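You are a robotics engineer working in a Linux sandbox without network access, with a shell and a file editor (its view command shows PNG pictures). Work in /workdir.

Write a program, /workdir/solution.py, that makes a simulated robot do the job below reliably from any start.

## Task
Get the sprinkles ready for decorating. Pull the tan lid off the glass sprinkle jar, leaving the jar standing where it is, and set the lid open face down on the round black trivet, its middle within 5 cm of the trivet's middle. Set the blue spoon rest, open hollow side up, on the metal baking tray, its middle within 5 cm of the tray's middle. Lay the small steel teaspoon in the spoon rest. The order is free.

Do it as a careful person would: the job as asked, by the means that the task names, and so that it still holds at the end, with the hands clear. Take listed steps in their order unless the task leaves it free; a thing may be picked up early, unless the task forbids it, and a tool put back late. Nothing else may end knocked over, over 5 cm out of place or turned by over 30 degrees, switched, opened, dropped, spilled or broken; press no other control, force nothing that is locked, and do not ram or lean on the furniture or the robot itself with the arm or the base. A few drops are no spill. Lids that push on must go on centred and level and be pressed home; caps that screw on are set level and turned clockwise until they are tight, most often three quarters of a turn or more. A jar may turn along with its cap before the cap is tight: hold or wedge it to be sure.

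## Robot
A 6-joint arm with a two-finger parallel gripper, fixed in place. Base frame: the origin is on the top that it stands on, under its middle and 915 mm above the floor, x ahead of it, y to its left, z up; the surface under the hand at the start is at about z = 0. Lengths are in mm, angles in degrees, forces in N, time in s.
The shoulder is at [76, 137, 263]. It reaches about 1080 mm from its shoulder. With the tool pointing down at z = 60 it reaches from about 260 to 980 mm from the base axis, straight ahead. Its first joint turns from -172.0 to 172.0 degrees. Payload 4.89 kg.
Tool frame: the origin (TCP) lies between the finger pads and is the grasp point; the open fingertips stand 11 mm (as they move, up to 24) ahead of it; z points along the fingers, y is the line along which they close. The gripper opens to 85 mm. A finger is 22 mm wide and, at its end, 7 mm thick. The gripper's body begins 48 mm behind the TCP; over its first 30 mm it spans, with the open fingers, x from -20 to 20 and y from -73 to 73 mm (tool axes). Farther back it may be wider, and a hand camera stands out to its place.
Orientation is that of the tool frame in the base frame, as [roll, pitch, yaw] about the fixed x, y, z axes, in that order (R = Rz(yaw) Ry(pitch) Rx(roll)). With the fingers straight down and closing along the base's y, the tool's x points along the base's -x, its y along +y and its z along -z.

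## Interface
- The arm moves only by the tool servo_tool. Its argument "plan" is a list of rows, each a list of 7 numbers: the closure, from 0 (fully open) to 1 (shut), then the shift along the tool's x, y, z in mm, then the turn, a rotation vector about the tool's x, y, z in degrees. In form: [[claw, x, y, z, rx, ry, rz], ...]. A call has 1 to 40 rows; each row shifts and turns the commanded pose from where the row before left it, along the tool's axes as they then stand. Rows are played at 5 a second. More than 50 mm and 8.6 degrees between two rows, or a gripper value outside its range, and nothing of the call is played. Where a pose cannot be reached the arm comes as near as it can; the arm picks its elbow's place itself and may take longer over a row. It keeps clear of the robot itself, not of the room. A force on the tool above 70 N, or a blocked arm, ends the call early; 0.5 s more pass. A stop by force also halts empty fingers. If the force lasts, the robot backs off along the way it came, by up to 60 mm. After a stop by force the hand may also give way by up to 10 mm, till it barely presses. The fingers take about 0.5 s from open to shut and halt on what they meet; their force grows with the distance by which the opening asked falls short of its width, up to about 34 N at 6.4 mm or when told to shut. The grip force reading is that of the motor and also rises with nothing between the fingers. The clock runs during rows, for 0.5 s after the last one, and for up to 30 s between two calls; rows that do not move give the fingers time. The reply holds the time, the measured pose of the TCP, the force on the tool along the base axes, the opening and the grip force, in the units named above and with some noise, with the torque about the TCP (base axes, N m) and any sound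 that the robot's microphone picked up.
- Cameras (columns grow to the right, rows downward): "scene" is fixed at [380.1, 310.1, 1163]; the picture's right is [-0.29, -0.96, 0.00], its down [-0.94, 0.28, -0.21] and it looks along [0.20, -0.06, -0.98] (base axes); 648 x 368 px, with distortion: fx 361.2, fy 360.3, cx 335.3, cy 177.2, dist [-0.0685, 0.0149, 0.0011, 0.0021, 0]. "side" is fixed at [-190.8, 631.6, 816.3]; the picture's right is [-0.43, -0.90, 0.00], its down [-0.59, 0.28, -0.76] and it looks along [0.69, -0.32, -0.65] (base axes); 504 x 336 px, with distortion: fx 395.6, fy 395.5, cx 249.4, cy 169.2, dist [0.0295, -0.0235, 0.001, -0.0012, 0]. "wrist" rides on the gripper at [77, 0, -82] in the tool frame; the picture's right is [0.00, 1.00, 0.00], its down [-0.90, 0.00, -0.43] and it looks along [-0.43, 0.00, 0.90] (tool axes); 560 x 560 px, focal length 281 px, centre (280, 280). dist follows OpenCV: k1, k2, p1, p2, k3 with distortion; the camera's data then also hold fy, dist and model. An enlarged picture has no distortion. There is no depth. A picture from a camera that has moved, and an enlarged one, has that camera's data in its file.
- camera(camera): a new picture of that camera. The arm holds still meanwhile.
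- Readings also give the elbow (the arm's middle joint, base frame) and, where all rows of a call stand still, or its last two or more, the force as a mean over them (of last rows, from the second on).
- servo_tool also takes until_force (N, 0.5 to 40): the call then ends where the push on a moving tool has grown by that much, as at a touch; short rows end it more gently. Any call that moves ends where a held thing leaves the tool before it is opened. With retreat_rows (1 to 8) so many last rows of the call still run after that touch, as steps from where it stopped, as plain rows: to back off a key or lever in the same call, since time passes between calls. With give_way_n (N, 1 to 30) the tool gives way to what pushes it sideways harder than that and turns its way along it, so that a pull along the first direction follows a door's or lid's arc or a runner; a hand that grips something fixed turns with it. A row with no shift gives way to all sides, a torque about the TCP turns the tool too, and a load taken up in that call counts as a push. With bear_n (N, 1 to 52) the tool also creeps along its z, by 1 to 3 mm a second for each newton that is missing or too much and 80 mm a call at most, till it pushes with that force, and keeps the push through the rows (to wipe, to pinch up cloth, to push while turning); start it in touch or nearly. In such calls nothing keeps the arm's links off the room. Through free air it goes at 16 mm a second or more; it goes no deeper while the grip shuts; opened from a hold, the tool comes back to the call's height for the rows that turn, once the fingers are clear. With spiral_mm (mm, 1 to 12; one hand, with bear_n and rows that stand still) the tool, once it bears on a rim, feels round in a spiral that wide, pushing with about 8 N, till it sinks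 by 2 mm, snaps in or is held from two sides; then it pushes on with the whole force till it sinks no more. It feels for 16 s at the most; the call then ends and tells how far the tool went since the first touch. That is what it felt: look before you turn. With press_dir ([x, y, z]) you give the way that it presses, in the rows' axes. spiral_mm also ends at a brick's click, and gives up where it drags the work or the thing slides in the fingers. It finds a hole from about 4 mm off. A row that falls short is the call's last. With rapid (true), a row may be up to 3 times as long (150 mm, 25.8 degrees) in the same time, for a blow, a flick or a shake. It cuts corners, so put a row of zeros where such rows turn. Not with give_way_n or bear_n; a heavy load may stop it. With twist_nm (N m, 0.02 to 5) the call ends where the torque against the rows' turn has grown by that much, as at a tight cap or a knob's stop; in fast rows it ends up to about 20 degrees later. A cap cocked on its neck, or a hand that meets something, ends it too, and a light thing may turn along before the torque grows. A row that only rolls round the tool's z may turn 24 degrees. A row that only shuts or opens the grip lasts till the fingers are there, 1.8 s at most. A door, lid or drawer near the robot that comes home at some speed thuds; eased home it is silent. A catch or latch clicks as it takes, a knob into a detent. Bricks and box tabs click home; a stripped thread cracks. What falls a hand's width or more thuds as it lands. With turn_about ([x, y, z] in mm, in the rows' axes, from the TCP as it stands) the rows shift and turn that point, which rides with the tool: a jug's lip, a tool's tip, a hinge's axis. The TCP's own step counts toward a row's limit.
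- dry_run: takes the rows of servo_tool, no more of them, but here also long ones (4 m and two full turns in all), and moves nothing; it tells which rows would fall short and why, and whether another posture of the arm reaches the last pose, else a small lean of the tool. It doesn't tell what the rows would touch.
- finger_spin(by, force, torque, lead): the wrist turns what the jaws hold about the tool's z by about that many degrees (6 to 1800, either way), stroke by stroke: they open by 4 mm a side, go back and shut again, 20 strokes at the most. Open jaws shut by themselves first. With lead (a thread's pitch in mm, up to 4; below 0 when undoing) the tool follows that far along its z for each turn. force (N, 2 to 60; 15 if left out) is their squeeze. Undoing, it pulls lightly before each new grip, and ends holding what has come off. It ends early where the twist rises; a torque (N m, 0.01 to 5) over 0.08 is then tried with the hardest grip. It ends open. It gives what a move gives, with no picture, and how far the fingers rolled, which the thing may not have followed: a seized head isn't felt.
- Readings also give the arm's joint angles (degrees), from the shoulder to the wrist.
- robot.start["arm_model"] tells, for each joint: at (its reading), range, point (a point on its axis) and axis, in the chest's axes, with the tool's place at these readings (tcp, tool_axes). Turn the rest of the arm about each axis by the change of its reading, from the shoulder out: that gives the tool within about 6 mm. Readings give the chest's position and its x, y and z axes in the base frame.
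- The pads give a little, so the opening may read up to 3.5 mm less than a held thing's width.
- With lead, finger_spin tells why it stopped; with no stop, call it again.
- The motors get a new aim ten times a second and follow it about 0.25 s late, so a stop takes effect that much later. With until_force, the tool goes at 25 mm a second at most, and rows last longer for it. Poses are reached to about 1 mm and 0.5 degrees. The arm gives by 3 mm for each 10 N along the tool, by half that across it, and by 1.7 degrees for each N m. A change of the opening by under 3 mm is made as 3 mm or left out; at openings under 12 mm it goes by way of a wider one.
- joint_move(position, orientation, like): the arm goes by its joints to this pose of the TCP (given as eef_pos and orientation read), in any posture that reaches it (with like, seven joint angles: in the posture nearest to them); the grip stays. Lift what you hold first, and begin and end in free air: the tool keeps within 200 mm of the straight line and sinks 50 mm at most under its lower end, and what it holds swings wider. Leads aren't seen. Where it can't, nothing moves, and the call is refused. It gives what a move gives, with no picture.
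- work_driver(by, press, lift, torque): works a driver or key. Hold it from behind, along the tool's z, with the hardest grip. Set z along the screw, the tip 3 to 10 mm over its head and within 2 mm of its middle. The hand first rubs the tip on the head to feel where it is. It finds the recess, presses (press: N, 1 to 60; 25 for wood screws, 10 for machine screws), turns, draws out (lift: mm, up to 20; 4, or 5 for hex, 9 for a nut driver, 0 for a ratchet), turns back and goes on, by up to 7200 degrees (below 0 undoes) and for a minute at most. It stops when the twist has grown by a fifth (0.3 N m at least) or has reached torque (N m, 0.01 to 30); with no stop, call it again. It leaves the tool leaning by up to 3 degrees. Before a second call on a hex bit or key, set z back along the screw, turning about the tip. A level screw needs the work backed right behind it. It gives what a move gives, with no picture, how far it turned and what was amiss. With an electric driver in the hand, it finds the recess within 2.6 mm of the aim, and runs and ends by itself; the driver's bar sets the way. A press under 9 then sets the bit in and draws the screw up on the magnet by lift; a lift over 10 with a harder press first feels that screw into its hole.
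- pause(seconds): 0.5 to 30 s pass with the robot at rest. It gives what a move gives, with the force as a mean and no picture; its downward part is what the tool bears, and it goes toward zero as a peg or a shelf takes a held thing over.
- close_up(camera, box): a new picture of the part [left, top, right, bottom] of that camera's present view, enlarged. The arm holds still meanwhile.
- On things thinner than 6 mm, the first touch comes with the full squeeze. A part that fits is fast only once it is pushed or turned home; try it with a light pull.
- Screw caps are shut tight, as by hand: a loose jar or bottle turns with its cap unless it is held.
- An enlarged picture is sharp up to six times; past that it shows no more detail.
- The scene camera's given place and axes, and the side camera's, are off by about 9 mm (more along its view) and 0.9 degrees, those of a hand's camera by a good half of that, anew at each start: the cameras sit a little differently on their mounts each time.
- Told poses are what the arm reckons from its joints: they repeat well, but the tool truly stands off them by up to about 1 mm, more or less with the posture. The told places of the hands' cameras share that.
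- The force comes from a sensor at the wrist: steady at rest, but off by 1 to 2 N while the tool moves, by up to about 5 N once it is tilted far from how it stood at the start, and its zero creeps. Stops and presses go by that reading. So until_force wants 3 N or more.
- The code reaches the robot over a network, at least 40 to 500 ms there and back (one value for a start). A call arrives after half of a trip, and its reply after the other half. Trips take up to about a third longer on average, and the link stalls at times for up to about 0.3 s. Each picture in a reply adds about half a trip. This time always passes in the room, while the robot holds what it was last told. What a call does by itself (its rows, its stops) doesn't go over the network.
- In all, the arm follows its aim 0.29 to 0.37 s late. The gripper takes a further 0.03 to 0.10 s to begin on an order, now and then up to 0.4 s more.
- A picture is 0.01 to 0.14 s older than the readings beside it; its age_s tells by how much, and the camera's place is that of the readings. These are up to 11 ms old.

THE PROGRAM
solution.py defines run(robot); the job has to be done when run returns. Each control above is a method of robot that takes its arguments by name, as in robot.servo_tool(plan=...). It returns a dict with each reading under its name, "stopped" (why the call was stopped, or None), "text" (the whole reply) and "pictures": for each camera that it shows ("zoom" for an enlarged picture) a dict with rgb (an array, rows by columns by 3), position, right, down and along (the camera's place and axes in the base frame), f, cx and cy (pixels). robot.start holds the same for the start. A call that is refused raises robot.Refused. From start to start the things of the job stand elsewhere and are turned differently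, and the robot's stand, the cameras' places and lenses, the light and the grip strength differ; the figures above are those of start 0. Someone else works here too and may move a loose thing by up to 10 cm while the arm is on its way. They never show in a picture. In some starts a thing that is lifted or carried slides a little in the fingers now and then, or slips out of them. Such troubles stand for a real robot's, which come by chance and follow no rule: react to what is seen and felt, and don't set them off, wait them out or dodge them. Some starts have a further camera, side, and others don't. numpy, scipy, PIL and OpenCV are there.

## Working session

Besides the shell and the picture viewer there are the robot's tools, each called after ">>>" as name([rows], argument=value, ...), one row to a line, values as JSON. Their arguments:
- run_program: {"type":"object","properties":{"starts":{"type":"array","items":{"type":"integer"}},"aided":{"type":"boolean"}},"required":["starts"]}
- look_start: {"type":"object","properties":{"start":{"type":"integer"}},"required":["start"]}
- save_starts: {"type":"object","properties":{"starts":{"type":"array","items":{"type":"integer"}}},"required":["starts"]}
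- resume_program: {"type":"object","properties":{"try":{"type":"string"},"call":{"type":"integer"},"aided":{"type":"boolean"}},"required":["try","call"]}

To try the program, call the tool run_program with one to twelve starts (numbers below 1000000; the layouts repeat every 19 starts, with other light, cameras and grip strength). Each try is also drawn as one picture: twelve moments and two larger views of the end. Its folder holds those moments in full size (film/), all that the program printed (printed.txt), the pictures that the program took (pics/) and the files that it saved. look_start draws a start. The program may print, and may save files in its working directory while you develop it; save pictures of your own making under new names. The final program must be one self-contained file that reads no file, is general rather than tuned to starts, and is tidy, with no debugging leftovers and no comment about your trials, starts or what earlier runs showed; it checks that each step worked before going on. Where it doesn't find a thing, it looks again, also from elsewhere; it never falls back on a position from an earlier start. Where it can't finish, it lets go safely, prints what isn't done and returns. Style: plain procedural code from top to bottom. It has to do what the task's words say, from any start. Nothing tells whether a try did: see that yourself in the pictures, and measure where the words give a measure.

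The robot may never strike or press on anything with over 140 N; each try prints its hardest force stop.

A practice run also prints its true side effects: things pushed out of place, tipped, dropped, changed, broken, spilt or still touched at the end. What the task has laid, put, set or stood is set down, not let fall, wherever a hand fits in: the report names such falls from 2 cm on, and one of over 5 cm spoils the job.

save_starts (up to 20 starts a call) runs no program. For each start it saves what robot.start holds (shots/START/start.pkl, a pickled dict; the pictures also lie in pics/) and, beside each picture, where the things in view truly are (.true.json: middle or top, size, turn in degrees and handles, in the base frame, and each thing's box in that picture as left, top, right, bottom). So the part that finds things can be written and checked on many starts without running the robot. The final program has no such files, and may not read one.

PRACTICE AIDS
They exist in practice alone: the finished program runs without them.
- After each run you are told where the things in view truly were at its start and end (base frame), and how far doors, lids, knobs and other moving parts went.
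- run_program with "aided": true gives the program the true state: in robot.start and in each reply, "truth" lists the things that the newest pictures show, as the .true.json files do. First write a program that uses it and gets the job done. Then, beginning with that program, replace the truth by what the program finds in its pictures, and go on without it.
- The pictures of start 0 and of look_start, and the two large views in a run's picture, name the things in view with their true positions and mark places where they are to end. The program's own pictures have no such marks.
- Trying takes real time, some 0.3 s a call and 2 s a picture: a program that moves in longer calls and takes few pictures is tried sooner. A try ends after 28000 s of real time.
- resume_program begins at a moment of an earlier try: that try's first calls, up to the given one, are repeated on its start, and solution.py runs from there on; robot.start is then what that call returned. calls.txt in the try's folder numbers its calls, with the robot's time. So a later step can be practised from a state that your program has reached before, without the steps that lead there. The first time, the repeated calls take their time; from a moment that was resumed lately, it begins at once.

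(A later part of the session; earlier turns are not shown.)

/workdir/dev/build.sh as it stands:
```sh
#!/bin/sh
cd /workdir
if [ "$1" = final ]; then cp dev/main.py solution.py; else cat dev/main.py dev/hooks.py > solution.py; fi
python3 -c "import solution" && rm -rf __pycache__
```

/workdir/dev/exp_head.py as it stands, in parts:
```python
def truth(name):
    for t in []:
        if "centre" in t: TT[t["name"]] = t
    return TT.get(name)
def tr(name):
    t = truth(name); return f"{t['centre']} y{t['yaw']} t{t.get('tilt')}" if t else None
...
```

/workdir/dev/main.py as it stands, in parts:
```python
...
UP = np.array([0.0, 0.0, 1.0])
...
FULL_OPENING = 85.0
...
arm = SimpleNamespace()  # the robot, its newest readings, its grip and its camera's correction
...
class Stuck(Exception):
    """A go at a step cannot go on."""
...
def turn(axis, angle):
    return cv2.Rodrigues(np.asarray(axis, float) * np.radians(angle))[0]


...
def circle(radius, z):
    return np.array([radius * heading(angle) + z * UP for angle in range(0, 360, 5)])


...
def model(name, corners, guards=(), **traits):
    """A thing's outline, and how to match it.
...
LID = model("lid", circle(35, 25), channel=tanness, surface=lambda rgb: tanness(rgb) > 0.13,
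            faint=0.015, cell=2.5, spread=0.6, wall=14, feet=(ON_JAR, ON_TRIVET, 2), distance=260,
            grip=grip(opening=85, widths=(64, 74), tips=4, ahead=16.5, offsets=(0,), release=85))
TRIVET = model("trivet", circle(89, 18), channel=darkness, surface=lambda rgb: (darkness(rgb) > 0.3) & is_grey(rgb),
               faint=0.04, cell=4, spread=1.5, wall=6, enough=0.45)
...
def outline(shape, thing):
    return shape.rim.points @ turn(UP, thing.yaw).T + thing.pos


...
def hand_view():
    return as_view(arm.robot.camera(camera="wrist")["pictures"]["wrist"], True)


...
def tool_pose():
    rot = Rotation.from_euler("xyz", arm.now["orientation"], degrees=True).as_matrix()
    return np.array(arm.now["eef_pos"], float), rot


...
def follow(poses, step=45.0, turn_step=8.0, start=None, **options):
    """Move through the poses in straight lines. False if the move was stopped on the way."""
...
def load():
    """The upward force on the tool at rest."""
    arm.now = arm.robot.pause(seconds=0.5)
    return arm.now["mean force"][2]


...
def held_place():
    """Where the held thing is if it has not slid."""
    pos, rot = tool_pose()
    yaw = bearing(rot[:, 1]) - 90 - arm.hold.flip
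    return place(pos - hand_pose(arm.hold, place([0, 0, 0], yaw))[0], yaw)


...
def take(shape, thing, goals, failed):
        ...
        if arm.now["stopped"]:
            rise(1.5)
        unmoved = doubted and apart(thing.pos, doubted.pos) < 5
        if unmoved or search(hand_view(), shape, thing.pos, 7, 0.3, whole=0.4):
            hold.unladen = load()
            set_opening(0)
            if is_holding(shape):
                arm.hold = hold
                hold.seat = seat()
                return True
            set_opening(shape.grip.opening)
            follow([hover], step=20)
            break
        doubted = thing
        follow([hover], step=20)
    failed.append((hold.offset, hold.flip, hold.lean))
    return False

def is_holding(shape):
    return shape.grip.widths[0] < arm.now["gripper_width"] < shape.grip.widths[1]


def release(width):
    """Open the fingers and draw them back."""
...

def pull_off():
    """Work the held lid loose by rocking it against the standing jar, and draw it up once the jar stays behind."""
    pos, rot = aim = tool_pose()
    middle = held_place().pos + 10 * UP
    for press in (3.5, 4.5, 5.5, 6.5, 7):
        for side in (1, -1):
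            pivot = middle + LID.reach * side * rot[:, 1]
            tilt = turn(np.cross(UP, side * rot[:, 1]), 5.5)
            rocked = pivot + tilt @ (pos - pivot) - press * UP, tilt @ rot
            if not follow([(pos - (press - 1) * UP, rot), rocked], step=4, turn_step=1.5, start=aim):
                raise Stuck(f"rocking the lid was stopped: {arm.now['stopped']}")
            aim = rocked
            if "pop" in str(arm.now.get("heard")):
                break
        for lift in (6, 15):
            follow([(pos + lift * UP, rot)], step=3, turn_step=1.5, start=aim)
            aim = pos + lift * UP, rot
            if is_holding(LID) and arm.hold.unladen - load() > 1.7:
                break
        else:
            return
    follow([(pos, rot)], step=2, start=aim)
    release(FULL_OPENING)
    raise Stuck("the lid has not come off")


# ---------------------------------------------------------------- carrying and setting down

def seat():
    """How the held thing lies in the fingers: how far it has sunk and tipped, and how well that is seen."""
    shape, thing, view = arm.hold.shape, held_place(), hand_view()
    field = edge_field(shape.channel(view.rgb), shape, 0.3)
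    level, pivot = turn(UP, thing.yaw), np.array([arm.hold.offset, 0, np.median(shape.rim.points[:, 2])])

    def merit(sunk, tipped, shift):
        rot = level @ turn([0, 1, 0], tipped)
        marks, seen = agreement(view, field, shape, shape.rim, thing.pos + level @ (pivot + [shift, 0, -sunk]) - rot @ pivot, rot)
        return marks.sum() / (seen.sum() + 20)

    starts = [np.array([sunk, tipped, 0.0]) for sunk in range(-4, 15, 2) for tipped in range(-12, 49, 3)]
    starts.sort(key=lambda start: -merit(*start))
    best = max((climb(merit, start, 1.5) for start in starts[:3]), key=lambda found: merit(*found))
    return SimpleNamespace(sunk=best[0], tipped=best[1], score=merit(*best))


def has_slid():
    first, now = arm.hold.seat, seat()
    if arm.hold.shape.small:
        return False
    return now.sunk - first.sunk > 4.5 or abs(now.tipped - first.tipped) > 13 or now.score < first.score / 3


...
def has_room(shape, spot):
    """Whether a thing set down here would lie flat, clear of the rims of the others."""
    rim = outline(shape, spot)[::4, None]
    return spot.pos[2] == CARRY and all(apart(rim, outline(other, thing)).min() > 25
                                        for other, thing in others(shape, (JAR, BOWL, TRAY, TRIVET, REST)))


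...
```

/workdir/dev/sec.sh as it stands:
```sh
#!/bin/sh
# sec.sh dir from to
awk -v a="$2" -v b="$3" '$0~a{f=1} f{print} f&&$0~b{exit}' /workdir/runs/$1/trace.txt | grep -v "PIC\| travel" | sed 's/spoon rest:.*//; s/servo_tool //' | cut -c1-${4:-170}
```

```bash
cd /workdir && dev/sec.sh 026_start0 '44.7 seat' '89.2 pull_off' 190; dev/sec.sh 026_start0 '119.8 seat' '146.2 pull_off' 190; cat dev/exp.sh dev/exp_head.py; cat dev/e4.py
```

```text
  44.7 seat () -> sunk 9.0 tipped 14.6 s0.73 [0.1s]
  44.7 take (lid, [737.4, 558.6, 85.0] y0 s0.92, ([214.0, 249.9, 19.0] y0 s0.00, [214.0, 249.9, 19.0] y15 s0.00, [214.0, 249.9, 19.0] y30 s0.00, [214.0, 249.9, 19.0] y45 s0.00), ()) -> True 
  47.0   n5 [734.0, 556.5, 115.9] [-175.7, -9.9, -30.9] F[-2.1, -2.8, 5.7] M[-0.71, 0.31, -0.04] w68.8 g33.8  
            T lid [738.0, 556.0, 99.0] t4 off [2.4, 0.4, -0.2] foot 87 jar [739.0, 558.0, 49.0] t4
  49.5   n8 [738.0, 563.1, 116.2] [175.7, -9.9, -29.2] F[1.1, 3.5, 3.7] M[0.47, -0.21, 0.06] w68.8 g33.9  
            T lid [740.0, 560.0, 99.0] t5 off [0.4, -2.2, -0.5] foot 87 jar [738.0, 557.0, 49.0] t5
  51.2   n4 [736.5, 559.5, 119.8] [-179.9, -9.7, -29.9] F[-0.2, 0.3, -3.1] M[-0.03, -0.01, 0.01] w68.8 g33.5  
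            T lid [739.0, 558.0, 102.0] t0 off [0.9, -0.6, -1.1] foot 91 jar [739.0, 557.0, 52.0] t0
  52.5   pause n0 [736.5, 559.4, 119.8] [-179.9, -9.7, -29.9] F[-0.24, 0.33, -2.92] M[-0.05, -0.04, 0.01] w68.8 g33.0  
            T lid [739.0, 558.0, 102.0] t0 off [0.9, -0.5, -1.1] foot 91 jar [739.0, 557.0, 52.0] t0
  52.5 load () -> -2.92 [0.0s]
  54.8   n7 [734.7, 556.9, 115.6] [-175.5, -9.9, -30.8] F[-2.4, -3.5, 4.6] M[-0.53, 0.23, 0.01] w68.8 g33.4  
            T lid [738.0, 556.0, 99.0] t4 off [1.7, 0.0, 0.1] foot 86 jar [740.0, 559.0, 49.0] t4
  57.3   n8 [738.4, 562.8, 115.9] [175.5, -10.0, -29.2] F[1.4, 2.5, 3.5] M[0.34, -0.11, 0.02] w68.8 g34.0  
            T lid [740.0, 560.0, 99.0] t5 off [0.0, -1.9, -0.2] foot 87 jar [738.0, 556.0, 49.0] t5
  59.0   n4 [736.9, 559.5, 119.7] [-179.9, -9.7, -30.0] F[-0.3, 0.8, -3.0] M[-0.14, -0.04, -0.01] w68.8 g34.1  
            T lid [740.0, 558.0, 102.0] t1 off [1.5, -0.6, -1.0] foot 91 jar [739.0, 557.0, 52.0] t1
  60.3   pause n0 [736.9, 559.4, 119.7] [-179.9, -9.7, -30.0] F[-0.19, 0.7, -2.81] M[-0.14, -0.02, -0.01] w68.8 g33.6  
            T lid [740.0, 558.0, 102.0] t1 off [1.5, -0.5, -1.0] foot 91 jar [739.0, 557.0, 52.0] t1
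  60.3 load () -> -2.81 [0.0s]
  62.6   n7 [734.9, 556.8, 115.6] [-175.3, -9.9, -30.9] F[-2.2, -2.1, 4.2] M[-0.68, 0.27, -0.03] w68.8 g33.8  
            T lid [739.0, 556.0, 99.0] t4 off [2.5, 0.1, 0.1] foot 86 jar [740.0, 559.0, 49.0] t4
  65.1   n8 [738.5, 563.0, 115.7] [175.6, -10.0, -29.3] F[1.4, 2.7, 3.8] M[0.4, -0.16, 0.02] w68.8 g33.4  
            T lid [741.0, 560.0, 99.0] t5 off [0.9, -2.1, -0.0] foot 87 jar [739.0, 556.0, 49.0] t5
  66.8   n4 [736.7, 559.6, 119.4] [179.7, -9.7, -30.0] F[0.0, 0.7, -2.4] M[-0.09, 0.02, 0.01] w68.8 g34.0  
            T lid [739.0, 558.0, 103.0] t1 off [0.7, -0.7, 0.3] foot 90 jar [739.0, 557.0, 53.0] t1
  68.0   pause n0 [736.7, 559.6, 119.7] [179.7, -9.7, -30.0] F[-0.14, 0.62, -2.46] M[-0.09, 0.0, 0.0] w68.8 g34.0  
            T lid [739.0, 558.0, 103.0] t1 off [0.7, -0.7, -0.0] foot 91 jar [739.0, 557.0, 53.0] t1
  68.0 load () -> -2.46 [0.0s]
  70.4   n7 [735.4, 557.4, 114.8] [-175.4, -10.0, -31.0] F[-2.1, -2.8, 5.0] M[-0.63, 0.31, -0.02] w68.8 g33.2  
            T lid [739.0, 557.0, 99.0] t3 off [2.0, 0.5, 0.9] foot 86 jar [740.0, 559.0, 49.0] t3
  72.9   n8 [739.0, 563.6, 114.9] [175.8, -10.0, -29.0] F[1.7, 2.8, 4.1] M[0.37, -0.2, 0.03] w68.8 g33.6  
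            T lid [741.0, 561.0, 99.0] t5 off [0.4, -1.7, 0.8] foot 86 jar [739.0, 557.0, 49.0] t5
  74.6   n4 [736.9, 560.0, 119.7] [179.8, -9.7, -29.6] F[0.0, 0.8, -2.8] M[-0.11, 0.0, -0.02] w68.8 g33.5  
            T lid [739.0, 558.0, 104.0] t1 off [0.5, -1.1, 1.0] foot 91 jar [739.0, 558.0, 53.0] t1
  75.8   pause n0 [736.7, 559.8, 120.7] [179.8, -9.7, -29.6] F[-0.08, 0.64, -2.71] M[-0.09, -0.03, 0.0] w68.8 g33.3  
            T lid [739.0, 558.0, 105.0] t1 off [0.7, -0.9, 1.0] foot 92 jar [739.0, 557.0, 54.0] t1
  75.8 load () -> -2.71 [0.0s]
  78.1   n7 [734.6, 557.1, 114.4] [-175.4, -10.0, -30.6] F[-2.2, -2.5, 4.2] M[-0.53, 0.24, -0.01] w68.8 g34.1  
            T lid [738.0, 556.0, 99.0] t4 off [1.8, -0.2, 1.3] foot 85 jar [740.0, 559.0, 49.0] t4
  80.7   n8 [738.2, 562.4, 115.1] [175.3, -9.8, -28.9] F[1.6, 2.2, 3.5] M[0.33, -0.17, 0.02] w68.8 g33.4  
            T lid [740.0, 560.0, 99.0] t5 off [0.2, -1.5, 0.6] foot 86 jar [738.0, 556.0, 49.0] t5
  82.4   n4 [736.5, 560.1, 120.6] [179.8, -10.0, -29.7] F[0.4, 0.4, -2.9] M[-0.05, 0.06, 0.01] w68.8 g33.6  
            T lid [739.0, 558.0, 105.0] t1 off [0.9, -1.2, 1.1] foot 91 jar [739.0, 558.0, 55.0] t1
  83.6   pause n0 [736.5, 560.1, 120.7] [179.8, -10.0, -29.7] F[0.44, 0.48, -2.79] M[-0.04, 0.09, 0.01] w68.8 g33.4  
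            T lid [739.0, 558.0, 105.0] t1 off [0.9, -1.2, 1.0] foot 92 jar [739.0, 558.0, 55.0] t1
  83.6 load () -> -2.79 [0.0s]
  85.1   n3 [736.4, 560.4, 115.1] [179.8, -10.0, -29.7] F[0.0, 0.5, -2.0] M[-0.04, 0.02, 0.03] w68.8 g33.6  
            T lid [739.0, 558.0, 99.0] t1 off [1.0, -1.5, 0.6] foot 86 jar [739.0, 558.0, 49.0] t1
  86.4   n1 [736.4, 560.3, 115.1] [-179.7, -9.9, -29.8] F[0.03, 0.4, 0.14] M[-0.01, 0.02, 0.02] w85.1 g0.1  
  88.0   n3 [736.5, 560.2, 145.0] [-179.7, -9.9, -29.8] F[-0.5, 0.2, -0.1] M[-0.02, -0.08, 0.01] w85.1 g0.0  
  89.2   n2 [724.5, 566.7, 223.9] [-179.7, -9.9, -29.8] F[-0.3, 0.3, -0.5] M[-0.05, -0.05, 0.01] w85.1 g0.1  
  89.2 pull_off () RAISED Stuck('the lid has not come off')
 119.8 seat () -> sunk 8.5 tipped 14.4 s0.75 [0.1s]
 119.8 take (lid, [736.8, 558.0, 85.0] y0 s0.91, ([214.2, 249.4, 19.0] y0 s0.00, [214.2, 249.4, 19.0] y15 s0.00, [214.2, 249.4, 19.0] y30 s0.00, [214.2, 249.4, 19.0] y45 s0.00), ()) -> True 
 122.2   n5 [735.6, 555.0, 115.8] [-175.4, -10.4, -0.7] F[-0.7, -3.2, 3.9] M[-0.57, -0.16, -0.02] w70.0 g33.2  
            T lid [738.0, 556.0, 99.0] t4 off [0.6, 1.0, -0.1] foot 87 jar [738.0, 560.0, 49.0] t4
 124.7   n8 [735.6, 561.4, 115.9] [175.1, -10.3, 1.2] F[-0.6, 2.4, 3.3] M[0.38, -0.01, 0.03] w70.0 g33.8  
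            T lid [738.0, 560.0, 99.0] t5 off [0.6, -1.4, -0.2] foot 87 jar [738.0, 555.0, 49.0] t5
 126.5   n4 [736.0, 558.6, 118.8] [179.9, -10.4, 0.4] F[-0.7, 0.4, -3.5] M[-0.06, -0.13, 0.0] w70.0 g33.7  
            T lid [739.0, 558.0, 102.0] t1 off [1.2, -0.6, -0.1] foot 90 jar [738.0, 558.0, 52.0] t1
 127.7   pause n0 [736.0, 558.6, 118.9] [179.9, -10.4, 0.4] F[-0.43, 0.48, -3.45] M[-0.09, -0.1, 0.0] w70.0 g33.2  
            T lid [739.0, 558.0, 102.0] t1 off [1.2, -0.6, -0.2] foot 90 jar [738.0, 558.0, 52.0] t1
 127.7 load () -> -3.45 [0.0s]
 130.2   n7 [735.6, 555.2, 115.4] [-175.6, -10.5, -0.7] F[-0.4, -3.3, 4.2] M[-0.68, -0.18, -0.01] w70.0 g34.2  
            T lid [739.0, 556.0, 99.0] t4 off [1.6, 0.8, 0.3] foot 86 jar [738.0, 559.0, 49.0] t4
 132.7   n8 [735.5, 562.1, 115.5] [175.4, -10.4, 1.4] F[-0.5, 2.9, 3.3] M[0.41, 0.09, 0.02] w70.0 g34.0  
            T lid [738.0, 560.0, 99.0] t5 off [0.7, -2.1, 0.2] foot 86 jar [738.0, 556.0, 49.0] t5
 134.4   n4 [735.4, 558.6, 120.0] [179.8, -10.2, 0.3] F[-0.4, -0.4, -0.8] M[-0.07, -0.06, -0.02] w70.0 g33.6  pop
            T lid [738.0, 558.0, 103.0] t1 off [0.8, -0.6, -0.3] foot 91 jar [738.0, 554.0, 48.0] t2
 135.6   pause n0 [735.4, 558.5, 120.2] [179.8, -10.2, 0.3] F[-0.57, -0.31, -0.88] M[-0.07, -0.09, -0.02] w70.0 g34.1  
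            T lid [738.0, 558.0, 104.0] t1 off [0.8, -0.5, 0.5] foot 91 jar [738.0, 554.0, 48.0] t2
 135.6 load () -> -0.88 [0.0s]
 138.0   n7 [735.6, 556.1, 116.1] [-174.9, -10.4, -0.9] F[-2.1, -1.3, 7.4] M[-0.31, -0.16, -0.07] w70.0 g34.1  
            T lid [738.0, 557.0, 100.0] t5 off [0.6, 0.9, 0.6] foot 87 jar [738.0, 557.0, 47.0] t0
 140.5   n8 [735.8, 560.5, 116.1] [175.0, -10.4, 1.1] F[-0.3, 0.8, 5.9] M[0.02, -0.02, -0.03] w70.0 g34.0  
            T lid [739.0, 559.0, 100.0] t5 off [1.4, -1.5, 0.6] foot 87 jar [738.0, 558.0, 47.0] t1
 142.2   n4 [735.8, 558.4, 120.8] [179.8, -10.5, 0.3] F[-0.3, 0.6, -0.5] M[-0.07, -0.05, -0.01] w70.0 g33.6  
            T lid [738.0, 558.0, 104.0] t1 off [0.4, -0.4, -0.1] foot 92 jar [738.0, 557.0, 47.0] t0
 143.5   pause n0 [735.8, 558.4, 120.6] [179.8, -10.5, 0.3] F[-0.28, 0.57, -0.57] M[-0.03, -0.04, 0.0] w70.0 g33.6  
            T lid [738.0, 558.0, 104.0] t1 off [0.4, -0.4, 0.1] foot 91 jar [738.0, 557.0, 47.0] t0
 143.5 load () -> -0.57 [0.0s]
 145.0   n3 [735.6, 558.3, 129.7] [179.8, -10.5, 0.3] F[-0.7, 0.2, -0.5] M[-0.03, -0.11, -0.03] w70.0 g33.4  
            T lid [738.0, 558.0, 113.0] t1 off [0.6, -0.3, -0.0] foot 101 jar [738.0, 557.0, 47.0] t0
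 146.2   pause n0 [735.6, 558.3, 129.5] [179.8, -10.5, 0.3] F[-0.64, 0.2, -0.51] M[-0.06, -0.11, -0.03] w70.0 g33.7  
            T lid [738.0, 558.0, 113.0] t1 off [0.6, -0.3, 0.2] foot 100 jar [738.0, 557.0, 47.0] t0
 146.2 load () -> -0.51 [0.0s]
 146.2 pull_off () -> None [0.0s]
#!/bin/sh
# exp.sh file : main + hooks + experiment (defines experiment())
cd /workdir
cat dev/main.py dev/hooks.py dev/exp_head.py "$1" > solution.py
python3 -c "import solution" && rm -rf __pycache__

def truth(name):
    for t in []:
        if "centre" in t: TT[t["name"]] = t
    return TT.get(name)
def tr(name):
    t = truth(name); return f"{t['centre']} y{t['yaw']} t{t.get('tilt')}" if t else None
def real_run(robot):
    if "arm_model" not in robot.start:
        s = pickle.load(open(f"/workdir/shots/{START}/start.pkl", "rb"))
        robot.start = {**s, **robot.start, "arm_model": s["arm_model"], "chest axes": s["chest axes"], "chest position": s["chest position"]}
    vars(arm).update(robot=robot, now=robot.start, claw=0.0, hold=None, camera_fix=np.zeros(6))
    experiment()
def experiment():
    arm.claw = 1.0
    arm.robot.pause(seconds=0.5)
    pos, rot = aim = tool_pose()
    lid = np.array([*truth("lid")["centre"][:2], 85.0])
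    across = rot[:, 1]
    out = []
    def show(tag):
        n = arm.now
        F = np.array(n["force"]); M = np.array(n["wrist_torque"]) - np.cross([0, 0, -0.023], F)
        out.append(f"{tag} p{F[2]:.1f} h{F @ across:.1f} M{M @ np.cross(UP, across):.2f} t{truth('lid')['tilt']}/{truth('sprinkle jar')['tilt']} {n.get('heard') or ''}")
        return "pop" in str(n.get("heard"))
    def rocked(a, press):
        side = np.sign(a)
        pivot = lid + 10 * UP + 35 * side * across
        tilt = turn(np.cross(UP, across), a)
        return pivot + tilt @ (pos - pivot) - press * UP, tilt @ rot
    try:
      for k in range(4):
        for a in (0, 2, 4, 6, 4, 2, 0, -2, -4, -6, -4, -2, 0):
            to = rocked(a, 3 + abs(a) / 6)
            follow([to], step=4, turn_step=2.1, start=aim); aim = to
            if show(f"{a}:"): return
        up = pos + 5 * UP, rot
        follow([up], step=2, start=aim); aim = up
        if show("raise"): return
        out.append("\n")
    finally:
        print(" | ".join(out))
```

```bash
cd /workdir && sed -n 18,34p runs/026_start0/calls.txt | cut -c1-150; grep -n START dev/*.py | head; cat dev/e3.py
```

```text
18 31.7 s servo_tool
19 31.9 s camera
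20 33.6 s servo_tool
21 38.1 s servo_tool
22 41.0 s servo_tool
23 41.3 s camera
24 42.7 s pause
25 44.7 s servo_tool
26 44.9 s camera
27 47.0 s servo_tool
28 49.5 s servo_tool
29 51.2 s servo_tool
30 52.5 s pause
31 54.8 s servo_tool
32 57.3 s servo_tool
33 59.0 s servo_tool
34 60.3 s pause
dev/e1.py:1:START = 4
dev/e2.py:1:START = 2
dev/e3.py:1:START = 2
dev/exp_head.py:10:        s = pickle.load(open(f"/workdir/shots/{START}/start.pkl", "rb"))
START = 2
def experiment():
    arm.claw = 1.0
    arm.robot.camera(camera="wrist")
    pos, rot = tool_pose()
    follow([(np.array([640, -251, pos[2]]), rot)])
    follow([(np.array([640, -251, 4 + 42 + 27.5]), rot)]); print(tr("lid"))
    set_opening(85); print(tr("lid"), arm.now.get("heard"))
    rise(120)
```

```bash
cd /workdir && cat > dev/e5.py <<'E'
START = 0
ANGLE, PRESS = 7.5, 6
def experiment():
    arm.claw = 1.0
    base = load()
    pos, rot = aim = tool_pose()
    lid = np.array([*truth("lid")["centre"][:2], 85.0])
    across = rot[:, 1]
    out = []
    def show(tag):
        n = arm.now
        F = np.array(n["force"]); M = np.array(n["wrist_torque"]) - np.cross([0, 0, -0.023], F)
        out.append(f"{tag} z{n['eef_pos'][2]-pos[2]:.1f} p{F[2]:.1f} h{F @ across:.1f} M{M @ np.cross(UP, across):.2f} t{truth('lid')['tilt']}/{truth('sprinkle jar')['tilt']} {n.get('heard') or ''}")
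        return "pop" in str(n.get("heard"))
    def rocked(a, press):
        side = np.sign(a)
        pivot = lid + 10 * UP + 35 * side * across
        tilt = turn(np.cross(UP, across), a)
        return pivot + tilt @ (pos - pivot) - press * UP, tilt @ rot
    try:
      for k in range(6):
        for a in (ANGLE, -ANGLE):
            to = rocked(a, PRESS)
            follow([(pos - 2 * UP, rot), to], step=4, turn_step=2.1, start=aim); aim = to
            if show(f"{a}:"): return
        up = pos + 5 * UP, rot
        follow([up], step=3, turn_step=2, start=aim); aim = up
        if show("raise"): return
        out.append("\n")
    finally:
        print(" | ".join(out)); print(tr("sprinkle jar"))
E
dev/exp.sh dev/e5.py
```

```text
(no output)
```

>>> resume_program(try="026_start0", call=26, aided=true)

```text
start 0: the program ran to its end; ended at 53 s after 4 calls; force stops 0; side effects: sprinkle jar/cap is still touched; picture: runs/027_start0/film.png
truly, at the start (base frame, mm): sprinkle jar middle [739.0, 558.0, 47.0], turned 115.0 degrees; lid middle [739.0, 558.0, 97.0], turned 115.0 degrees; trivet top [216.0, 250.0, 18.0], turned -88.0 degrees; spoon rest middle [797.0, -76.0, 14.0], turned -63.0 degrees; baking sheet top [653.0, 315.0, 4.0], turned -176.0 degrees; teaspoon middle [630.0, 650.0, 7.0], turned -180.0 degrees; trivet middle [216.0, 250.0, 9.0], turned -88.0 degrees
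truly, at the end (base frame, mm): sprinkle jar middle [737.0, 554.0, 48.0], turned 116.0 degrees; lid middle [739.0, 557.0, 102.0], turned 116.0 degrees; trivet top [216.0, 250.0, 18.0], turned -88.0 degrees; spoon rest middle [797.0, -76.0, 14.0], turned -63.0 degrees; baking sheet top [653.0, 315.0, 4.0], turned -176.0 degrees; teaspoon middle [630.0, 650.0, 7.0], turned -180.0 degrees; wafer bowl middle [510.0, 550.0, 34.0], turned -180.0 degrees; tongs middle [795.0, 765.0, 15.0], turned -87.0 degrees; baking tray middle [653.0, 315.0, 9.0], turned -176.0 degrees; dipping fork middle [675.0, 800.0, 6.0], turned -96.0 degrees; plain pretzel middle [537.0, 788.0, 10.0], turned -105.0 degrees; plain pretzel middle [483.0, 787.0, 10.0], turned 70.0 degrees; pretzel plate middle [510.0, 815.0, 10.0], turned -180.0 degrees; plain pretzel middle [538.0, 843.0, 10.0], turned -160.0 degrees; plain pretzel middle [484.0, 841.0, 10.0], turned -40.0 degrees
7.5: z0.7 p8.2 h5.5 M-0.77 t4/4  | -7.5: z1.1 p4.7 h-3.5 M0.46 t7/7  | raise z3.6 p-0.1 h0.2 M-0.11 t1/1 pop
[737.0, 554.0, 48.0] y116.0 t1
```

```bash
cd /workdir && sed -i 's/^ANGLE, PRESS = .*/ANGLE, PRESS = 7.5, 4/' dev/e5.py && dev/exp.sh dev/e5.py
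```

```text
(no output)
```

>>> resume_program(try="026_start0", call=26, aided=true)

```text
start 0: the program ran to its end; ended at 85 s after 19 calls; force stops 0; side effects: sprinkle jar/cap is still touched; picture: runs/028_start0/film.png
truly, at the start (base frame, mm): sprinkle jar middle [739.0, 558.0, 47.0], turned 115.0 degrees; lid middle [739.0, 558.0, 97.0], turned 115.0 degrees; trivet top [216.0, 250.0, 18.0], turned -88.0 degrees; spoon rest middle [797.0, -76.0, 14.0], turned -63.0 degrees; baking sheet top [653.0, 315.0, 4.0], turned -176.0 degrees; teaspoon middle [630.0, 650.0, 7.0], turned -180.0 degrees; trivet middle [216.0, 250.0, 9.0], turned -88.0 degrees
truly, at the end (base frame, mm): sprinkle jar middle [739.0, 557.0, 51.0], turned 115.0 degrees; lid middle [739.0, 558.0, 102.0], turned 115.0 degrees; trivet top [216.0, 250.0, 18.0], turned -88.0 degrees; spoon rest middle [797.0, -76.0, 14.0], turned -63.0 degrees; baking sheet top [653.0, 315.0, 4.0], turned -176.0 degrees; teaspoon middle [630.0, 650.0, 7.0], turned -180.0 degrees; wafer bowl middle [510.0, 550.0, 34.0], turned -180.0 degrees; tongs middle [795.0, 765.0, 15.0], turned -87.0 degrees; baking tray middle [653.0, 315.0, 9.0], turned -176.0 degrees; dipping fork middle [675.0, 800.0, 6.0], turned -96.0 degrees; plain pretzel middle [537.0, 788.0, 10.0], turned -105.0 degrees; plain pretzel middle [483.0, 787.0, 10.0], turned 70.0 degrees; pretzel plate middle [510.0, 815.0, 10.0], turned -180.0 degrees; plain pretzel middle [538.0, 843.0, 10.0], turned -160.0 degrees; plain pretzel middle [484.0, 841.0, 10.0], turned -40.0 degrees
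7.5: z1.3 p4.7 h3.3 M-0.54 t5/5  | -7.5: z1.6 p3.2 h-2.7 M0.36 t7/7  | raise z2.9 p-2.3 h-0.6 M-0.10 t1/1  | 
 | 7.5: z1.4 p3.3 h2.2 M-0.33 t6/6  | -7.5: z1.9 p4.4 h-1.2 M0.16 t8/8  | raise z3.1 p-2.9 h-0.6 M-0.12 t1/1  | 
 | 7.5: z1.1 p2.2 h1.5 M-0.38 t6/6  | -7.5: z1.4 p2.9 h-1.8 M0.14 t7/7  | raise z3.5 p-2.7 h-0.2 M-0.03 t1/1  | 
 | 7.5: z1.0 p2.6 h1.0 M-0.41 t6/6  | -7.5: z1.5 p3.0 h-2.5 M0.21 t7/7  | raise z3.4 p-2.7 h-0.2 M-0.04 t1/1  | 
 | 7.5: z1.4 p3.0 h1.8 M-0.34 t7/6  | -7.5: z1.5 p3.9 h-1.5 M0.18 t7/7  | raise z3.4 p-2.6 h-0.4 M-0.05 t0/0  | 
 | 7.5: z1.2 p3.4 h1.7 M-0.38 t7/7  | -7.5: z1.4 p3.3 h-2.4 M0.23 t7/7  | raise z3.6 p-2.7 h-0.5 M-0.08 t1/1  | 

[739.0, 557.0, 51.0] y115.0 t1
```

```bash
cd /workdir && sed -i 's/^ANGLE, PRESS = .*/ANGLE, PRESS = 5.5, 6/' dev/e5.py && dev/exp.sh dev/e5.py
```

```text
(no output)
```

>>> resume_program(try="026_start0", call=26, aided=true)

```text
start 0: the program ran to its end; ended at 52 s after 4 calls; force stops 0; side effects: sprinkle jar/cap is still touched; picture: runs/029_start0/film.png
truly, at the start (base frame, mm): sprinkle jar middle [739.0, 558.0, 47.0], turned 115.0 degrees; lid middle [739.0, 558.0, 97.0], turned 115.0 degrees; trivet top [216.0, 250.0, 18.0], turned -88.0 degrees; spoon rest middle [797.0, -76.0, 14.0], turned -63.0 degrees; baking sheet top [653.0, 315.0, 4.0], turned -176.0 degrees; teaspoon middle [630.0, 650.0, 7.0], turned -180.0 degrees; trivet middle [216.0, 250.0, 9.0], turned -88.0 degrees
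truly, at the end (base frame, mm): sprinkle jar middle [737.0, 555.0, 48.0], turned 116.0 degrees; lid middle [739.0, 558.0, 102.0], turned 116.0 degrees; trivet top [216.0, 250.0, 18.0], turned -88.0 degrees; spoon rest middle [797.0, -76.0, 14.0], turned -63.0 degrees; baking sheet top [653.0, 315.0, 4.0], turned -176.0 degrees; teaspoon middle [630.0, 650.0, 7.0], turned -180.0 degrees; wafer bowl middle [510.0, 550.0, 34.0], turned -180.0 degrees; tongs middle [795.0, 765.0, 15.0], turned -87.0 degrees; baking tray middle [653.0, 315.0, 9.0], turned -176.0 degrees; dipping fork middle [675.0, 800.0, 6.0], turned -96.0 degrees; plain pretzel middle [537.0, 788.0, 10.0], turned -105.0 degrees; plain pretzel middle [483.0, 787.0, 10.0], turned 70.0 degrees; pretzel plate middle [510.0, 815.0, 10.0], turned -180.0 degrees; plain pretzel middle [538.0, 843.0, 10.0], turned -160.0 degrees; plain pretzel middle [484.0, 841.0, 10.0], turned -40.0 degrees
5.5: z0.1 p8.5 h4.2 M-0.72 t3/3  | -5.5: z0.4 p6.7 h-5.1 M0.54 t5/5  | raise z3.5 p-0.7 h0.4 M-0.06 t1/1 pop
[737.0, 555.0, 48.0] y116.0 t1
```

```bash
cd /workdir && sed -i 's/^ANGLE, PRESS = .*/ANGLE = 5.5/; s/for k in range(6):/for PRESS in (4, 6.5, 8, 9.5):/' dev/e5.py && dev/exp.sh dev/e5.py
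```

```text
(no output)
```

>>> resume_program(try="026_start0", call=26, aided=true)

```text
start 0: the program ran to its end; ended at 48 s after 2 calls; force stops 0; side effects: sprinkle jar/cap is still touched; picture: runs/030_start0/film.png
truly, at the start (base frame, mm): sprinkle jar middle [739.0, 558.0, 47.0], turned 115.0 degrees; lid middle [739.0, 558.0, 97.0], turned 115.0 degrees; trivet top [216.0, 250.0, 18.0], turned -88.0 degrees; spoon rest middle [797.0, -76.0, 14.0], turned -63.0 degrees; baking sheet top [653.0, 315.0, 4.0], turned -176.0 degrees; teaspoon middle [630.0, 650.0, 7.0], turned -180.0 degrees; trivet middle [216.0, 250.0, 9.0], turned -88.0 degrees
truly, at the end (base frame, mm): sprinkle jar middle [739.0, 559.0, 48.0], turned 115.0 degrees; lid middle [739.0, 557.0, 99.0], turned 115.0 degrees; trivet top [216.0, 250.0, 18.0], turned -88.0 degrees; spoon rest middle [797.0, -76.0, 14.0], turned -63.0 degrees; baking sheet top [653.0, 315.0, 4.0], turned -176.0 degrees; teaspoon middle [630.0, 650.0, 7.0], turned -180.0 degrees; wafer bowl middle [510.0, 550.0, 34.0], turned -180.0 degrees; tongs middle [795.0, 765.0, 15.0], turned -87.0 degrees; baking tray middle [653.0, 315.0, 9.0], turned -176.0 degrees; dipping fork middle [675.0, 800.0, 6.0], turned -96.0 degrees; plain pretzel middle [537.0, 788.0, 10.0], turned -105.0 degrees; plain pretzel middle [483.0, 787.0, 10.0], turned 70.0 degrees; pretzel plate middle [510.0, 815.0, 10.0], turned -180.0 degrees; plain pretzel middle [538.0, 843.0, 10.0], turned -160.0 degrees; plain pretzel middle [484.0, 841.0, 10.0], turned -40.0 degrees
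5.5: z1.7 p6.9 h-0.8 M-0.16 t5/1 pop
[739.0, 559.0, 48.0] y115.0 t1
```

```bash
cd /workdir && python3 - <<'E'
s=open('dev/main.py').read()
def rep(a,b):
    global s
    assert s.count(a)==1,(s.count(a),a)
    s=s.replace(a,b)
rep('''TRIVET = model("trivet"''','''HELD_LID = model("lid", circle(35, 25), channel=lightness, order=2, faint=0.02, spread=0.4)
TRIVET = model("trivet"''')
rep('''    shape, thing, view = arm.hold.shape, held_place(), hand_view()
    field''','''    shape, thing, view = arm.hold.shape, held_place(), hand_view()
    tips, shifts = range(-12, 49, 3), (0,)
    if shape is LID:
        shape, tips, shifts = HELD_LID, (0,), np.arange(-6, 7, 1.5)
        view.clear[:] = 1  # all of its top shows between the fingers
    field''')
rep('''    starts = [np.array([sunk, tipped, 0.0]) for sunk in range(-4, 15, 2) for tipped in range(-12, 49, 3)]''',
'''    starts = [np.array([sunk, tipped, shift], float) for sunk in range(-4, 23, 2) for tipped in tips for shift in shifts]''')
rep('''    first, now = arm.hold.seat, seat()
    if arm.hold.shape.small:
        return False
''','''    if arm.hold.shape.small:
        return False
    first, now = arm.hold.seat, seat()
''')
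rep('''                hold.seat = seat()
''','''                hold.seat = None if shape.small else seat()
''')
rep("outline(other, thing)).min() > 25","outline(other, thing)).min() > 36")
a=s.index("def pull_off():"); b=s.index("# ---------------------------------------------------------------- carrying")
s=s[:a]+'''def heard_pop():
    return "pop" in str(arm.now.get("heard"))


def pull_off():
    """Work the held lid loose by rocking it against the standing jar, and draw it up once the jar stays behind."""
    pos, rot = aim = tool_pose()
    middle = held_place().pos + 10 * UP
    for press in (4.5, 6, 7.5, 9):
        for side in (1, -1):
            pivot = middle + LID.reach * side * rot[:, 1]
            tilt = turn(np.cross(UP, side * rot[:, 1]), 5.5)
            rocked = pivot + tilt @ (pos - pivot) - press * UP, tilt @ rot
            if not follow([(pos - 2 * UP, rot), rocked], step=4, turn_step=2, start=aim):
                raise Stuck(f"rocking the lid was stopped: {arm.now['stopped']}")
            aim = rocked
            if heard_pop():
                break
        for lift in (6, 15):
            follow([(pos + lift * UP, rot)], step=3, turn_step=2, start=aim)
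            aim = pos + lift * UP, rot
            if is_holding(LID) and not heard_pop() and arm.hold.unladen - load() > 1.7:
                break
        else:
            return
    follow([(pos, rot)], step=2, start=aim)
    release(FULL_OPENING)
    raise Stuck("the lid has not come off")


'''+s[b:]
open('dev/main.py','w').write(s)
E
dev/build.sh
```

```text
(no output)
```

>>> run_program(starts=[9,10,11,12,13,14,15,16,17,18], aided=true)

```text
start 9: the program ran to its end; ended at 352 s after 240 calls; force stops 0; side effects: none; picture: runs/031_start9/film.png
truly, at the start (base frame, mm): sprinkle jar middle [931.0, -94.0, 47.0], turned 103.0 degrees; lid middle [931.0, -94.0, 97.0], turned 103.0 degrees; trivet top [335.0, 139.0, 19.0], turned -52.0 degrees; spoon rest middle [293.0, -262.0, 14.0], turned -128.0 degrees; baking sheet top [742.0, -309.0, 4.0], turned -129.0 degrees; teaspoon middle [940.0, 49.0, 7.0], turned 135.0 degrees
truly, at the end (base frame, mm): sprinkle jar middle [931.0, -103.0, 47.0], turned 99.0 degrees; lid middle [334.0, 139.0, 32.0], turned 59.0 degrees; trivet top [335.0, 139.0, 19.0], turned -52.0 degrees; spoon rest middle [742.0, -302.0, 18.0], turned -130.0 degrees; baking sheet top [742.0, -309.0, 4.0], turned -129.0 degrees; teaspoon middle [741.0, -298.0, 21.0], turned -132.0 degrees; baking tray middle [742.0, -309.0, 9.0], turned -129.0 degrees; wafer bowl middle [785.0, 64.0, 34.0], turned 135.0 degrees
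truly, parts that move: first island drawer slides from 0 (shut) to 420 (open) mm: 0 at the start, 0 to 0 on the way, 0 at the end
a move was stopped: stopped in row 4: the held thing left the tool; the commanded pose is now the measured one
Done.

start 10: the program ran to its end; ended at 1080 s after 694 calls; force stops 0; side effects: none; picture: runs/031_start10/film.png
truly, at the start (base frame, mm): sprinkle jar middle [935.0, -112.0, 47.0], turned -8.0 degrees; lid middle [935.0, -112.0, 97.0], turned -8.0 degrees; trivet top [249.0, 124.0, 19.0], turned -80.0 degrees; spoon rest middle [400.0, -355.0, 14.0], turned -118.0 degrees; baking sheet top [640.0, -180.0, 4.0], turned 137.0 degrees; teaspoon middle [843.0, 185.0, 7.0], turned 124.0 degrees; baking tray middle [640.0, -180.0, 9.0], turned 137.0 degrees; trivet middle [249.0, 124.0, 10.0], turned -80.0 degrees; plain pretzel middle [489.0, 281.0, 39.0], turned 150.0 degrees; plain pretzel middle [505.0, 275.0, 31.0], turned 137.0 degrees; plain pretzel middle [498.0, 281.0, 35.0], turned 23.0 degrees
truly, at the end (base frame, mm): sprinkle jar middle [935.0, -112.0, 47.0], turned -3.0 degrees; lid middle [247.0, 124.0, 32.0], turned -97.0 degrees; trivet top [249.0, 124.0, 19.0], turned -80.0 degrees; spoon rest middle [638.0, -173.0, 18.0], turned 136.0 degrees; baking sheet top [640.0, -180.0, 4.0], turned 137.0 degrees; teaspoon middle [785.0, 176.0, 7.0], turned 113.0 degrees
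truly, parts that move: parchment box lid turns from 0 (shut) to 150 (open) degrees: -0 at the start, -0 to -0 on the way, -0 at the end; dial turns from 0 (shut) to 355 (open) degrees: 0 at the start, 0 to 0 on the way, 0 at the end
the teaspoon was not found
the teaspoon was not found
Not done: the teaspoon is not in the spoon rest

start 11: the program ran to its end; ended at 330 s after 241 calls; force stops 0; side effects: none; picture: runs/031_start11/film.png
truly, at the start (base frame, mm): sprinkle jar middle [933.0, -127.0, 47.0], turned -30.0 degrees; lid middle [933.0, -127.0, 97.0], turned -30.0 degrees; trivet top [292.0, -111.0, 18.0], turned -112.0 degrees; spoon rest middle [413.0, -457.0, 14.0], turned -173.0 degrees; baking sheet top [640.0, -251.0, 4.0], turned 137.0 degrees; teaspoon middle [868.0, 88.0, 7.0], turned 130.0 degrees; trivet middle [292.0, -111.0, 9.0], turned -112.0 degrees
truly, at the end (base frame, mm): sprinkle jar middle [928.0, -129.0, 47.0], turned -28.0 degrees; lid middle [291.0, -112.0, 31.0], turned -146.0 degrees; trivet top [292.0, -111.0, 18.0], turned -112.0 degrees; spoon rest middle [630.0, -249.0, 18.0], turned 137.0 degrees; baking sheet top [640.0, -251.0, 4.0], turned 137.0 degrees; teaspoon middle [630.0, -246.0, 22.0], turned 139.0 degrees; baking tray middle [640.0, -251.0, 9.0], turned 137.0 degrees; wafer bowl middle [750.0, 28.0, 34.0], turned 135.0 degrees
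truly, parts that move: second island drawer slides from 0 (shut) to 420 (open) mm: 0 at the start, 0 to 0 on the way, 0 at the end
a move was stopped: stopped in row 4: the held thing left the tool; the commanded pose is now the measured one
Done.

start 12: the program ran to its end; ended at 228 s after 159 calls; force stops 0; side effects: none; picture: runs/031_start12/film.png
truly, at the start (base frame, mm): sprinkle jar middle [865.0, -260.0, 47.0], turned 26.0 degrees; lid middle [865.0, -260.0, 97.0], turned 26.0 degrees; trivet top [384.0, -42.0, 18.0], turned -45.0 degrees; spoon rest middle [374.0, -503.0, 14.0], turned -18.0 degrees; baking sheet top [589.0, -295.0, 4.0], turned 129.0 degrees; teaspoon middle [905.0, 14.0, 7.0], turned 135.0 degrees; trivet middle [384.0, -42.0, 9.0], turned -45.0 degrees; plain pretzel middle [489.0, 210.0, 39.0], turned 150.0 degrees; plain pretzel middle [498.0, 210.0, 35.0], turned 23.0 degrees; plain pretzel middle [505.0, 204.0, 31.0], turned 137.0 degrees; plain pretzel middle [506.0, 204.0, 18.0], turned -8.0 degrees; pretzel bag middle [475.0, 244.0, 49.0]; plain pretzel middle [513.0, 213.0, 23.0], turned -107.0 degrees; plain pretzel middle [504.0, 201.0, 9.0], turned 155.0 degrees; plain pretzel middle [467.0, 233.0, 32.0], turned -147.0 degrees; plain pretzel middle [481.0, 218.0, 12.0], turned -92.0 degrees
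truly, at the end (base frame, mm): sprinkle jar middle [871.0, -262.0, 47.0], turned 26.0 degrees; lid middle [385.0, -42.0, 31.0], turned 26.0 degrees; trivet top [384.0, -42.0, 18.0], turned -45.0 degrees; spoon rest middle [588.0, -287.0, 18.0], turned 128.0 degrees; baking sheet top [589.0, -295.0, 4.0], turned 129.0 degrees; teaspoon middle [581.0, -276.0, 22.0], turned 127.0 degrees; baking tray middle [589.0, -295.0, 9.0], turned 129.0 degrees; trivet middle [384.0, -42.0, 9.0], turned -45.0 degrees; wafer bowl middle [750.0, 28.0, 34.0], turned 135.0 degrees
Done.

start 13: the program ran to its end; ended at 192 s after 168 calls; force stops 0; side effects: none; picture: runs/031_start13/film.png
truly, at the start (base frame, mm): sprinkle jar middle [706.0, 544.0, 47.0], turned -112.0 degrees; lid middle [706.0, 544.0, 97.0], turned -112.0 degrees; trivet top [194.0, 241.0, 18.0], turned -130.0 degrees; spoon rest middle [452.0, 29.0, 14.0], turned -59.0 degrees; baking sheet top [580.0, 325.0, 4.0], turned -178.0 degrees; teaspoon middle [580.0, 700.0, 7.0], turned -180.0 degrees; baking tray middle [580.0, 325.0, 9.0], turned -178.0 degrees; wafer bowl middle [460.0, 600.0, 34.0], turned -180.0 degrees
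truly, at the end (base frame, mm): sprinkle jar middle [705.0, 544.0, 47.0], turned -112.0 degrees; lid middle [194.0, 241.0, 31.0], turned 159.0 degrees; trivet top [194.0, 241.0, 18.0], turned -130.0 degrees; spoon rest middle [573.0, 330.0, 18.0], turned 1.0 degrees; baking sheet top [580.0, 325.0, 4.0], turned -178.0 degrees; teaspoon middle [588.0, 329.0, 22.0], turned 2.0 degrees; baking tray middle [580.0, 325.0, 9.0], turned -178.0 degrees; wafer bowl middle [460.0, 600.0, 34.0], turned -180.0 degrees
Done.

start 14: the program ran to its end; ended at 182 s after 148 calls; force stops 0; side effects: none; picture: runs/031_start14/film.png
truly, at the start (base frame, mm): sprinkle jar middle [887.0, -196.0, 47.0], turned -15.0 degrees; lid middle [887.0, -196.0, 97.0], turned -15.0 degrees; trivet top [347.0, -78.0, 18.0], turned 140.0 degrees; spoon rest middle [459.0, -528.0, 14.0], turned -114.0 degrees; baking sheet top [640.0, -251.0, 4.0], turned 137.0 degrees; teaspoon middle [829.0, -86.0, 7.0], turned 26.0 degrees; pretzel bag middle [475.0, 244.0, 49.0]; plain pretzel middle [489.0, 210.0, 39.0], turned 150.0 degrees; plain pretzel middle [430.0, 249.0, 37.0], turned -112.0 degrees; plain pretzel middle [467.0, 233.0, 32.0], turned -147.0 degrees; plain pretzel middle [498.0, 210.0, 35.0], turned 23.0 degrees; plain pretzel middle [440.0, 261.0, 32.0], turned 88.0 degrees; plain pretzel middle [505.0, 204.0, 31.0], turned 137.0 degrees; plain pretzel middle [431.0, 250.0, 25.0], turned 55.0 degrees; plain pretzel middle [477.0, 238.0, 26.0], turned -113.0 degrees; plain pretzel middle [469.0, 229.0, 20.0], turned 68.0 degrees
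truly, at the end (base frame, mm): sprinkle jar middle [885.0, -195.0, 47.0], turned -15.0 degrees; lid middle [347.0, -78.0, 31.0], turned -86.0 degrees; trivet top [347.0, -78.0, 18.0], turned 140.0 degrees; spoon rest middle [638.0, -245.0, 18.0], turned 136.0 degrees; baking sheet top [640.0, -251.0, 4.0], turned 137.0 degrees; teaspoon middle [628.0, -236.0, 22.0], turned 135.0 degrees; baking tray middle [640.0, -251.0, 9.0], turned 137.0 degrees; wafer bowl middle [750.0, 28.0, 34.0], turned 135.0 degrees; trivet middle [347.0, -78.0, 9.0], turned 140.0 degrees
Done.

start 15: the program ran to its end; ended at 224 s after 176 calls; force stops 0; side effects: none; picture: runs/031_start15/film.png
truly, at the start (base frame, mm): sprinkle jar middle [841.0, -4.0, 47.0], turned -14.0 degrees; lid middle [841.0, -4.0, 97.0], turned -14.0 degrees; trivet top [231.0, 102.0, 18.0], turned 149.0 degrees; spoon rest middle [328.0, -352.0, 14.0], turned -20.0 degrees; baking sheet top [579.0, -194.0, 4.0], turned 152.0 degrees; teaspoon middle [856.0, 112.0, 7.0], turned 140.0 degrees; pretzel bag middle [404.0, 385.0, 49.0]; plain pretzel middle [418.0, 352.0, 39.0], turned 150.0 degrees; plain pretzel middle [427.0, 351.0, 35.0], turned 23.0 degrees; plain pretzel middle [434.0, 345.0, 31.0], turned 137.0 degrees; plain pretzel middle [396.0, 375.0, 32.0], turned -147.0 degrees; plain pretzel middle [359.0, 391.0, 37.0], turned -112.0 degrees; plain pretzel middle [461.0, 385.0, 40.0], turned -111.0 degrees; plain pretzel middle [443.0, 354.0, 23.0], turned -107.0 degrees; plain pretzel middle [407.0, 379.0, 26.0], turned -113.0 degrees; plain pretzel middle [457.0, 388.0, 34.0], turned -160.0 degrees
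truly, at the end (base frame, mm): sprinkle jar middle [844.0, -6.0, 47.0], turned -15.0 degrees; lid middle [245.0, 96.0, 31.0], turned -45.0 degrees; trivet top [231.0, 102.0, 18.0], turned 149.0 degrees; spoon rest middle [590.0, -195.0, 18.0], turned 152.0 degrees; baking sheet top [579.0, -194.0, 4.0], turned 152.0 degrees; teaspoon middle [579.0, -188.0, 22.0], turned 151.0 degrees; baking tray middle [579.0, -194.0, 9.0], turned 152.0 degrees; wafer bowl middle [679.0, 170.0, 34.0], turned 135.0 degrees
Done.

start 16: the program ran to its end; ended at 296 s after 242 calls; force stops 0; side effects: none; picture: runs/031_start16/film.png
truly, at the start (base frame, mm): sprinkle jar middle [969.0, -197.0, 47.0], turned -153.0 degrees; lid middle [969.0, -197.0, 97.0], turned -153.0 degrees; trivet top [419.0, 22.0, 18.0], turned -105.0 degrees; spoon rest middle [318.0, -320.0, 14.0], turned -22.0 degrees; baking sheet top [733.0, -267.0, 4.0], turned 140.0 degrees; teaspoon middle [940.0, 49.0, 7.0], turned 135.0 degrees
truly, at the end (base frame, mm): sprinkle jar middle [969.0, -201.0, 47.0], turned -152.0 degrees; lid middle [419.0, 23.0, 31.0], turned -88.0 degrees; trivet top [419.0, 22.0, 18.0], turned -105.0 degrees; spoon rest middle [740.0, -268.0, 18.0], turned 140.0 degrees; baking sheet top [733.0, -267.0, 4.0], turned 140.0 degrees; teaspoon middle [730.0, -257.0, 22.0], turned 139.0 degrees; baking tray middle [733.0, -267.0, 9.0], turned 140.0 degrees; wafer bowl middle [785.0, 64.0, 34.0], turned 135.0 degrees
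a move was stopped: stopped in row 6: the held thing left the tool; the commanded pose is now the measured one
a move was stopped: stopped in row 4: the held thing left the tool; the commanded pose is now the measured one
Done.

start 17: the program ran to its end; ended at 181 s after 154 calls; force stops 0; side effects: none; picture: runs/031_start17/film.png
truly, at the start (base frame, mm): sprinkle jar middle [974.0, -202.0, 47.0], turned 27.0 degrees; lid middle [974.0, -202.0, 97.0], turned 27.0 degrees; trivet top [273.0, -59.0, 18.0], turned -115.0 degrees; spoon rest middle [298.0, -409.0, 14.0], turned 90.0 degrees; baking sheet top [596.0, -250.0, 4.0], turned -30.0 degrees; teaspoon middle [905.0, 14.0, 7.0], turned 135.0 degrees; plain pretzel middle [489.0, 210.0, 39.0], turned 150.0 degrees; plain pretzel middle [498.0, 210.0, 35.0], turned 23.0 degrees; plain pretzel middle [505.0, 204.0, 31.0], turned 137.0 degrees; pretzel bag middle [475.0, 244.0, 49.0]; plain pretzel middle [531.0, 244.0, 40.0], turned -111.0 degrees; plain pretzel middle [513.0, 213.0, 23.0], turned -107.0 degrees; plain pretzel middle [506.0, 204.0, 18.0], turned -8.0 degrees; plain pretzel middle [528.0, 246.0, 34.0], turned -160.0 degrees; plain pretzel middle [527.0, 235.0, 28.0], turned 65.0 degrees; plain pretzel middle [504.0, 201.0, 9.0], turned 155.0 degrees
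truly, at the end (base frame, mm): sprinkle jar middle [974.0, -202.0, 47.0], turned 27.0 degrees; lid middle [273.0, -59.0, 31.0], turned 177.0 degrees; trivet top [273.0, -59.0, 18.0], turned -115.0 degrees; spoon rest middle [603.0, -249.0, 18.0], turned 150.0 degrees; baking sheet top [596.0, -250.0, 4.0], turned -30.0 degrees; teaspoon middle [591.0, -240.0, 22.0], turned 150.0 degrees; baking tray middle [596.0, -250.0, 9.0], turned -30.0 degrees; wafer bowl middle [750.0, 28.0, 34.0], turned 135.0 degrees; trivet middle [273.0, -59.0, 9.0], turned -115.0 degrees
Done.

start 18: the program ran to its end; ended at 196 s after 151 calls; force stops 0; side effects: none; picture: runs/031_start18/film.png
truly, at the start (base frame, mm): sprinkle jar middle [954.0, -190.0, 47.0], turned 57.0 degrees; lid middle [954.0, -190.0, 97.0], turned 57.0 degrees; trivet top [279.0, -91.0, 18.0], turned -74.0 degrees; spoon rest middle [521.0, -432.0, 14.0], turned 138.0 degrees; baking sheet top [640.0, -251.0, 4.0], turned 137.0 degrees; teaspoon middle [830.0, -126.0, 7.0], turned 78.0 degrees
truly, at the end (base frame, mm): sprinkle jar middle [950.0, -192.0, 47.0], turned 59.0 degrees; lid middle [280.0, -92.0, 31.0], turned -77.0 degrees; trivet top [279.0, -91.0, 18.0], turned -74.0 degrees; spoon rest middle [640.0, -242.0, 18.0], turned 136.0 degrees; baking sheet top [640.0, -251.0, 4.0], turned 137.0 degrees; teaspoon middle [631.0, -233.0, 22.0], turned 136.0 degrees; baking tray middle [640.0, -251.0, 9.0], turned 137.0 degrees; wafer bowl middle [750.0, 28.0, 34.0], turned 135.0 degrees
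Done.
```

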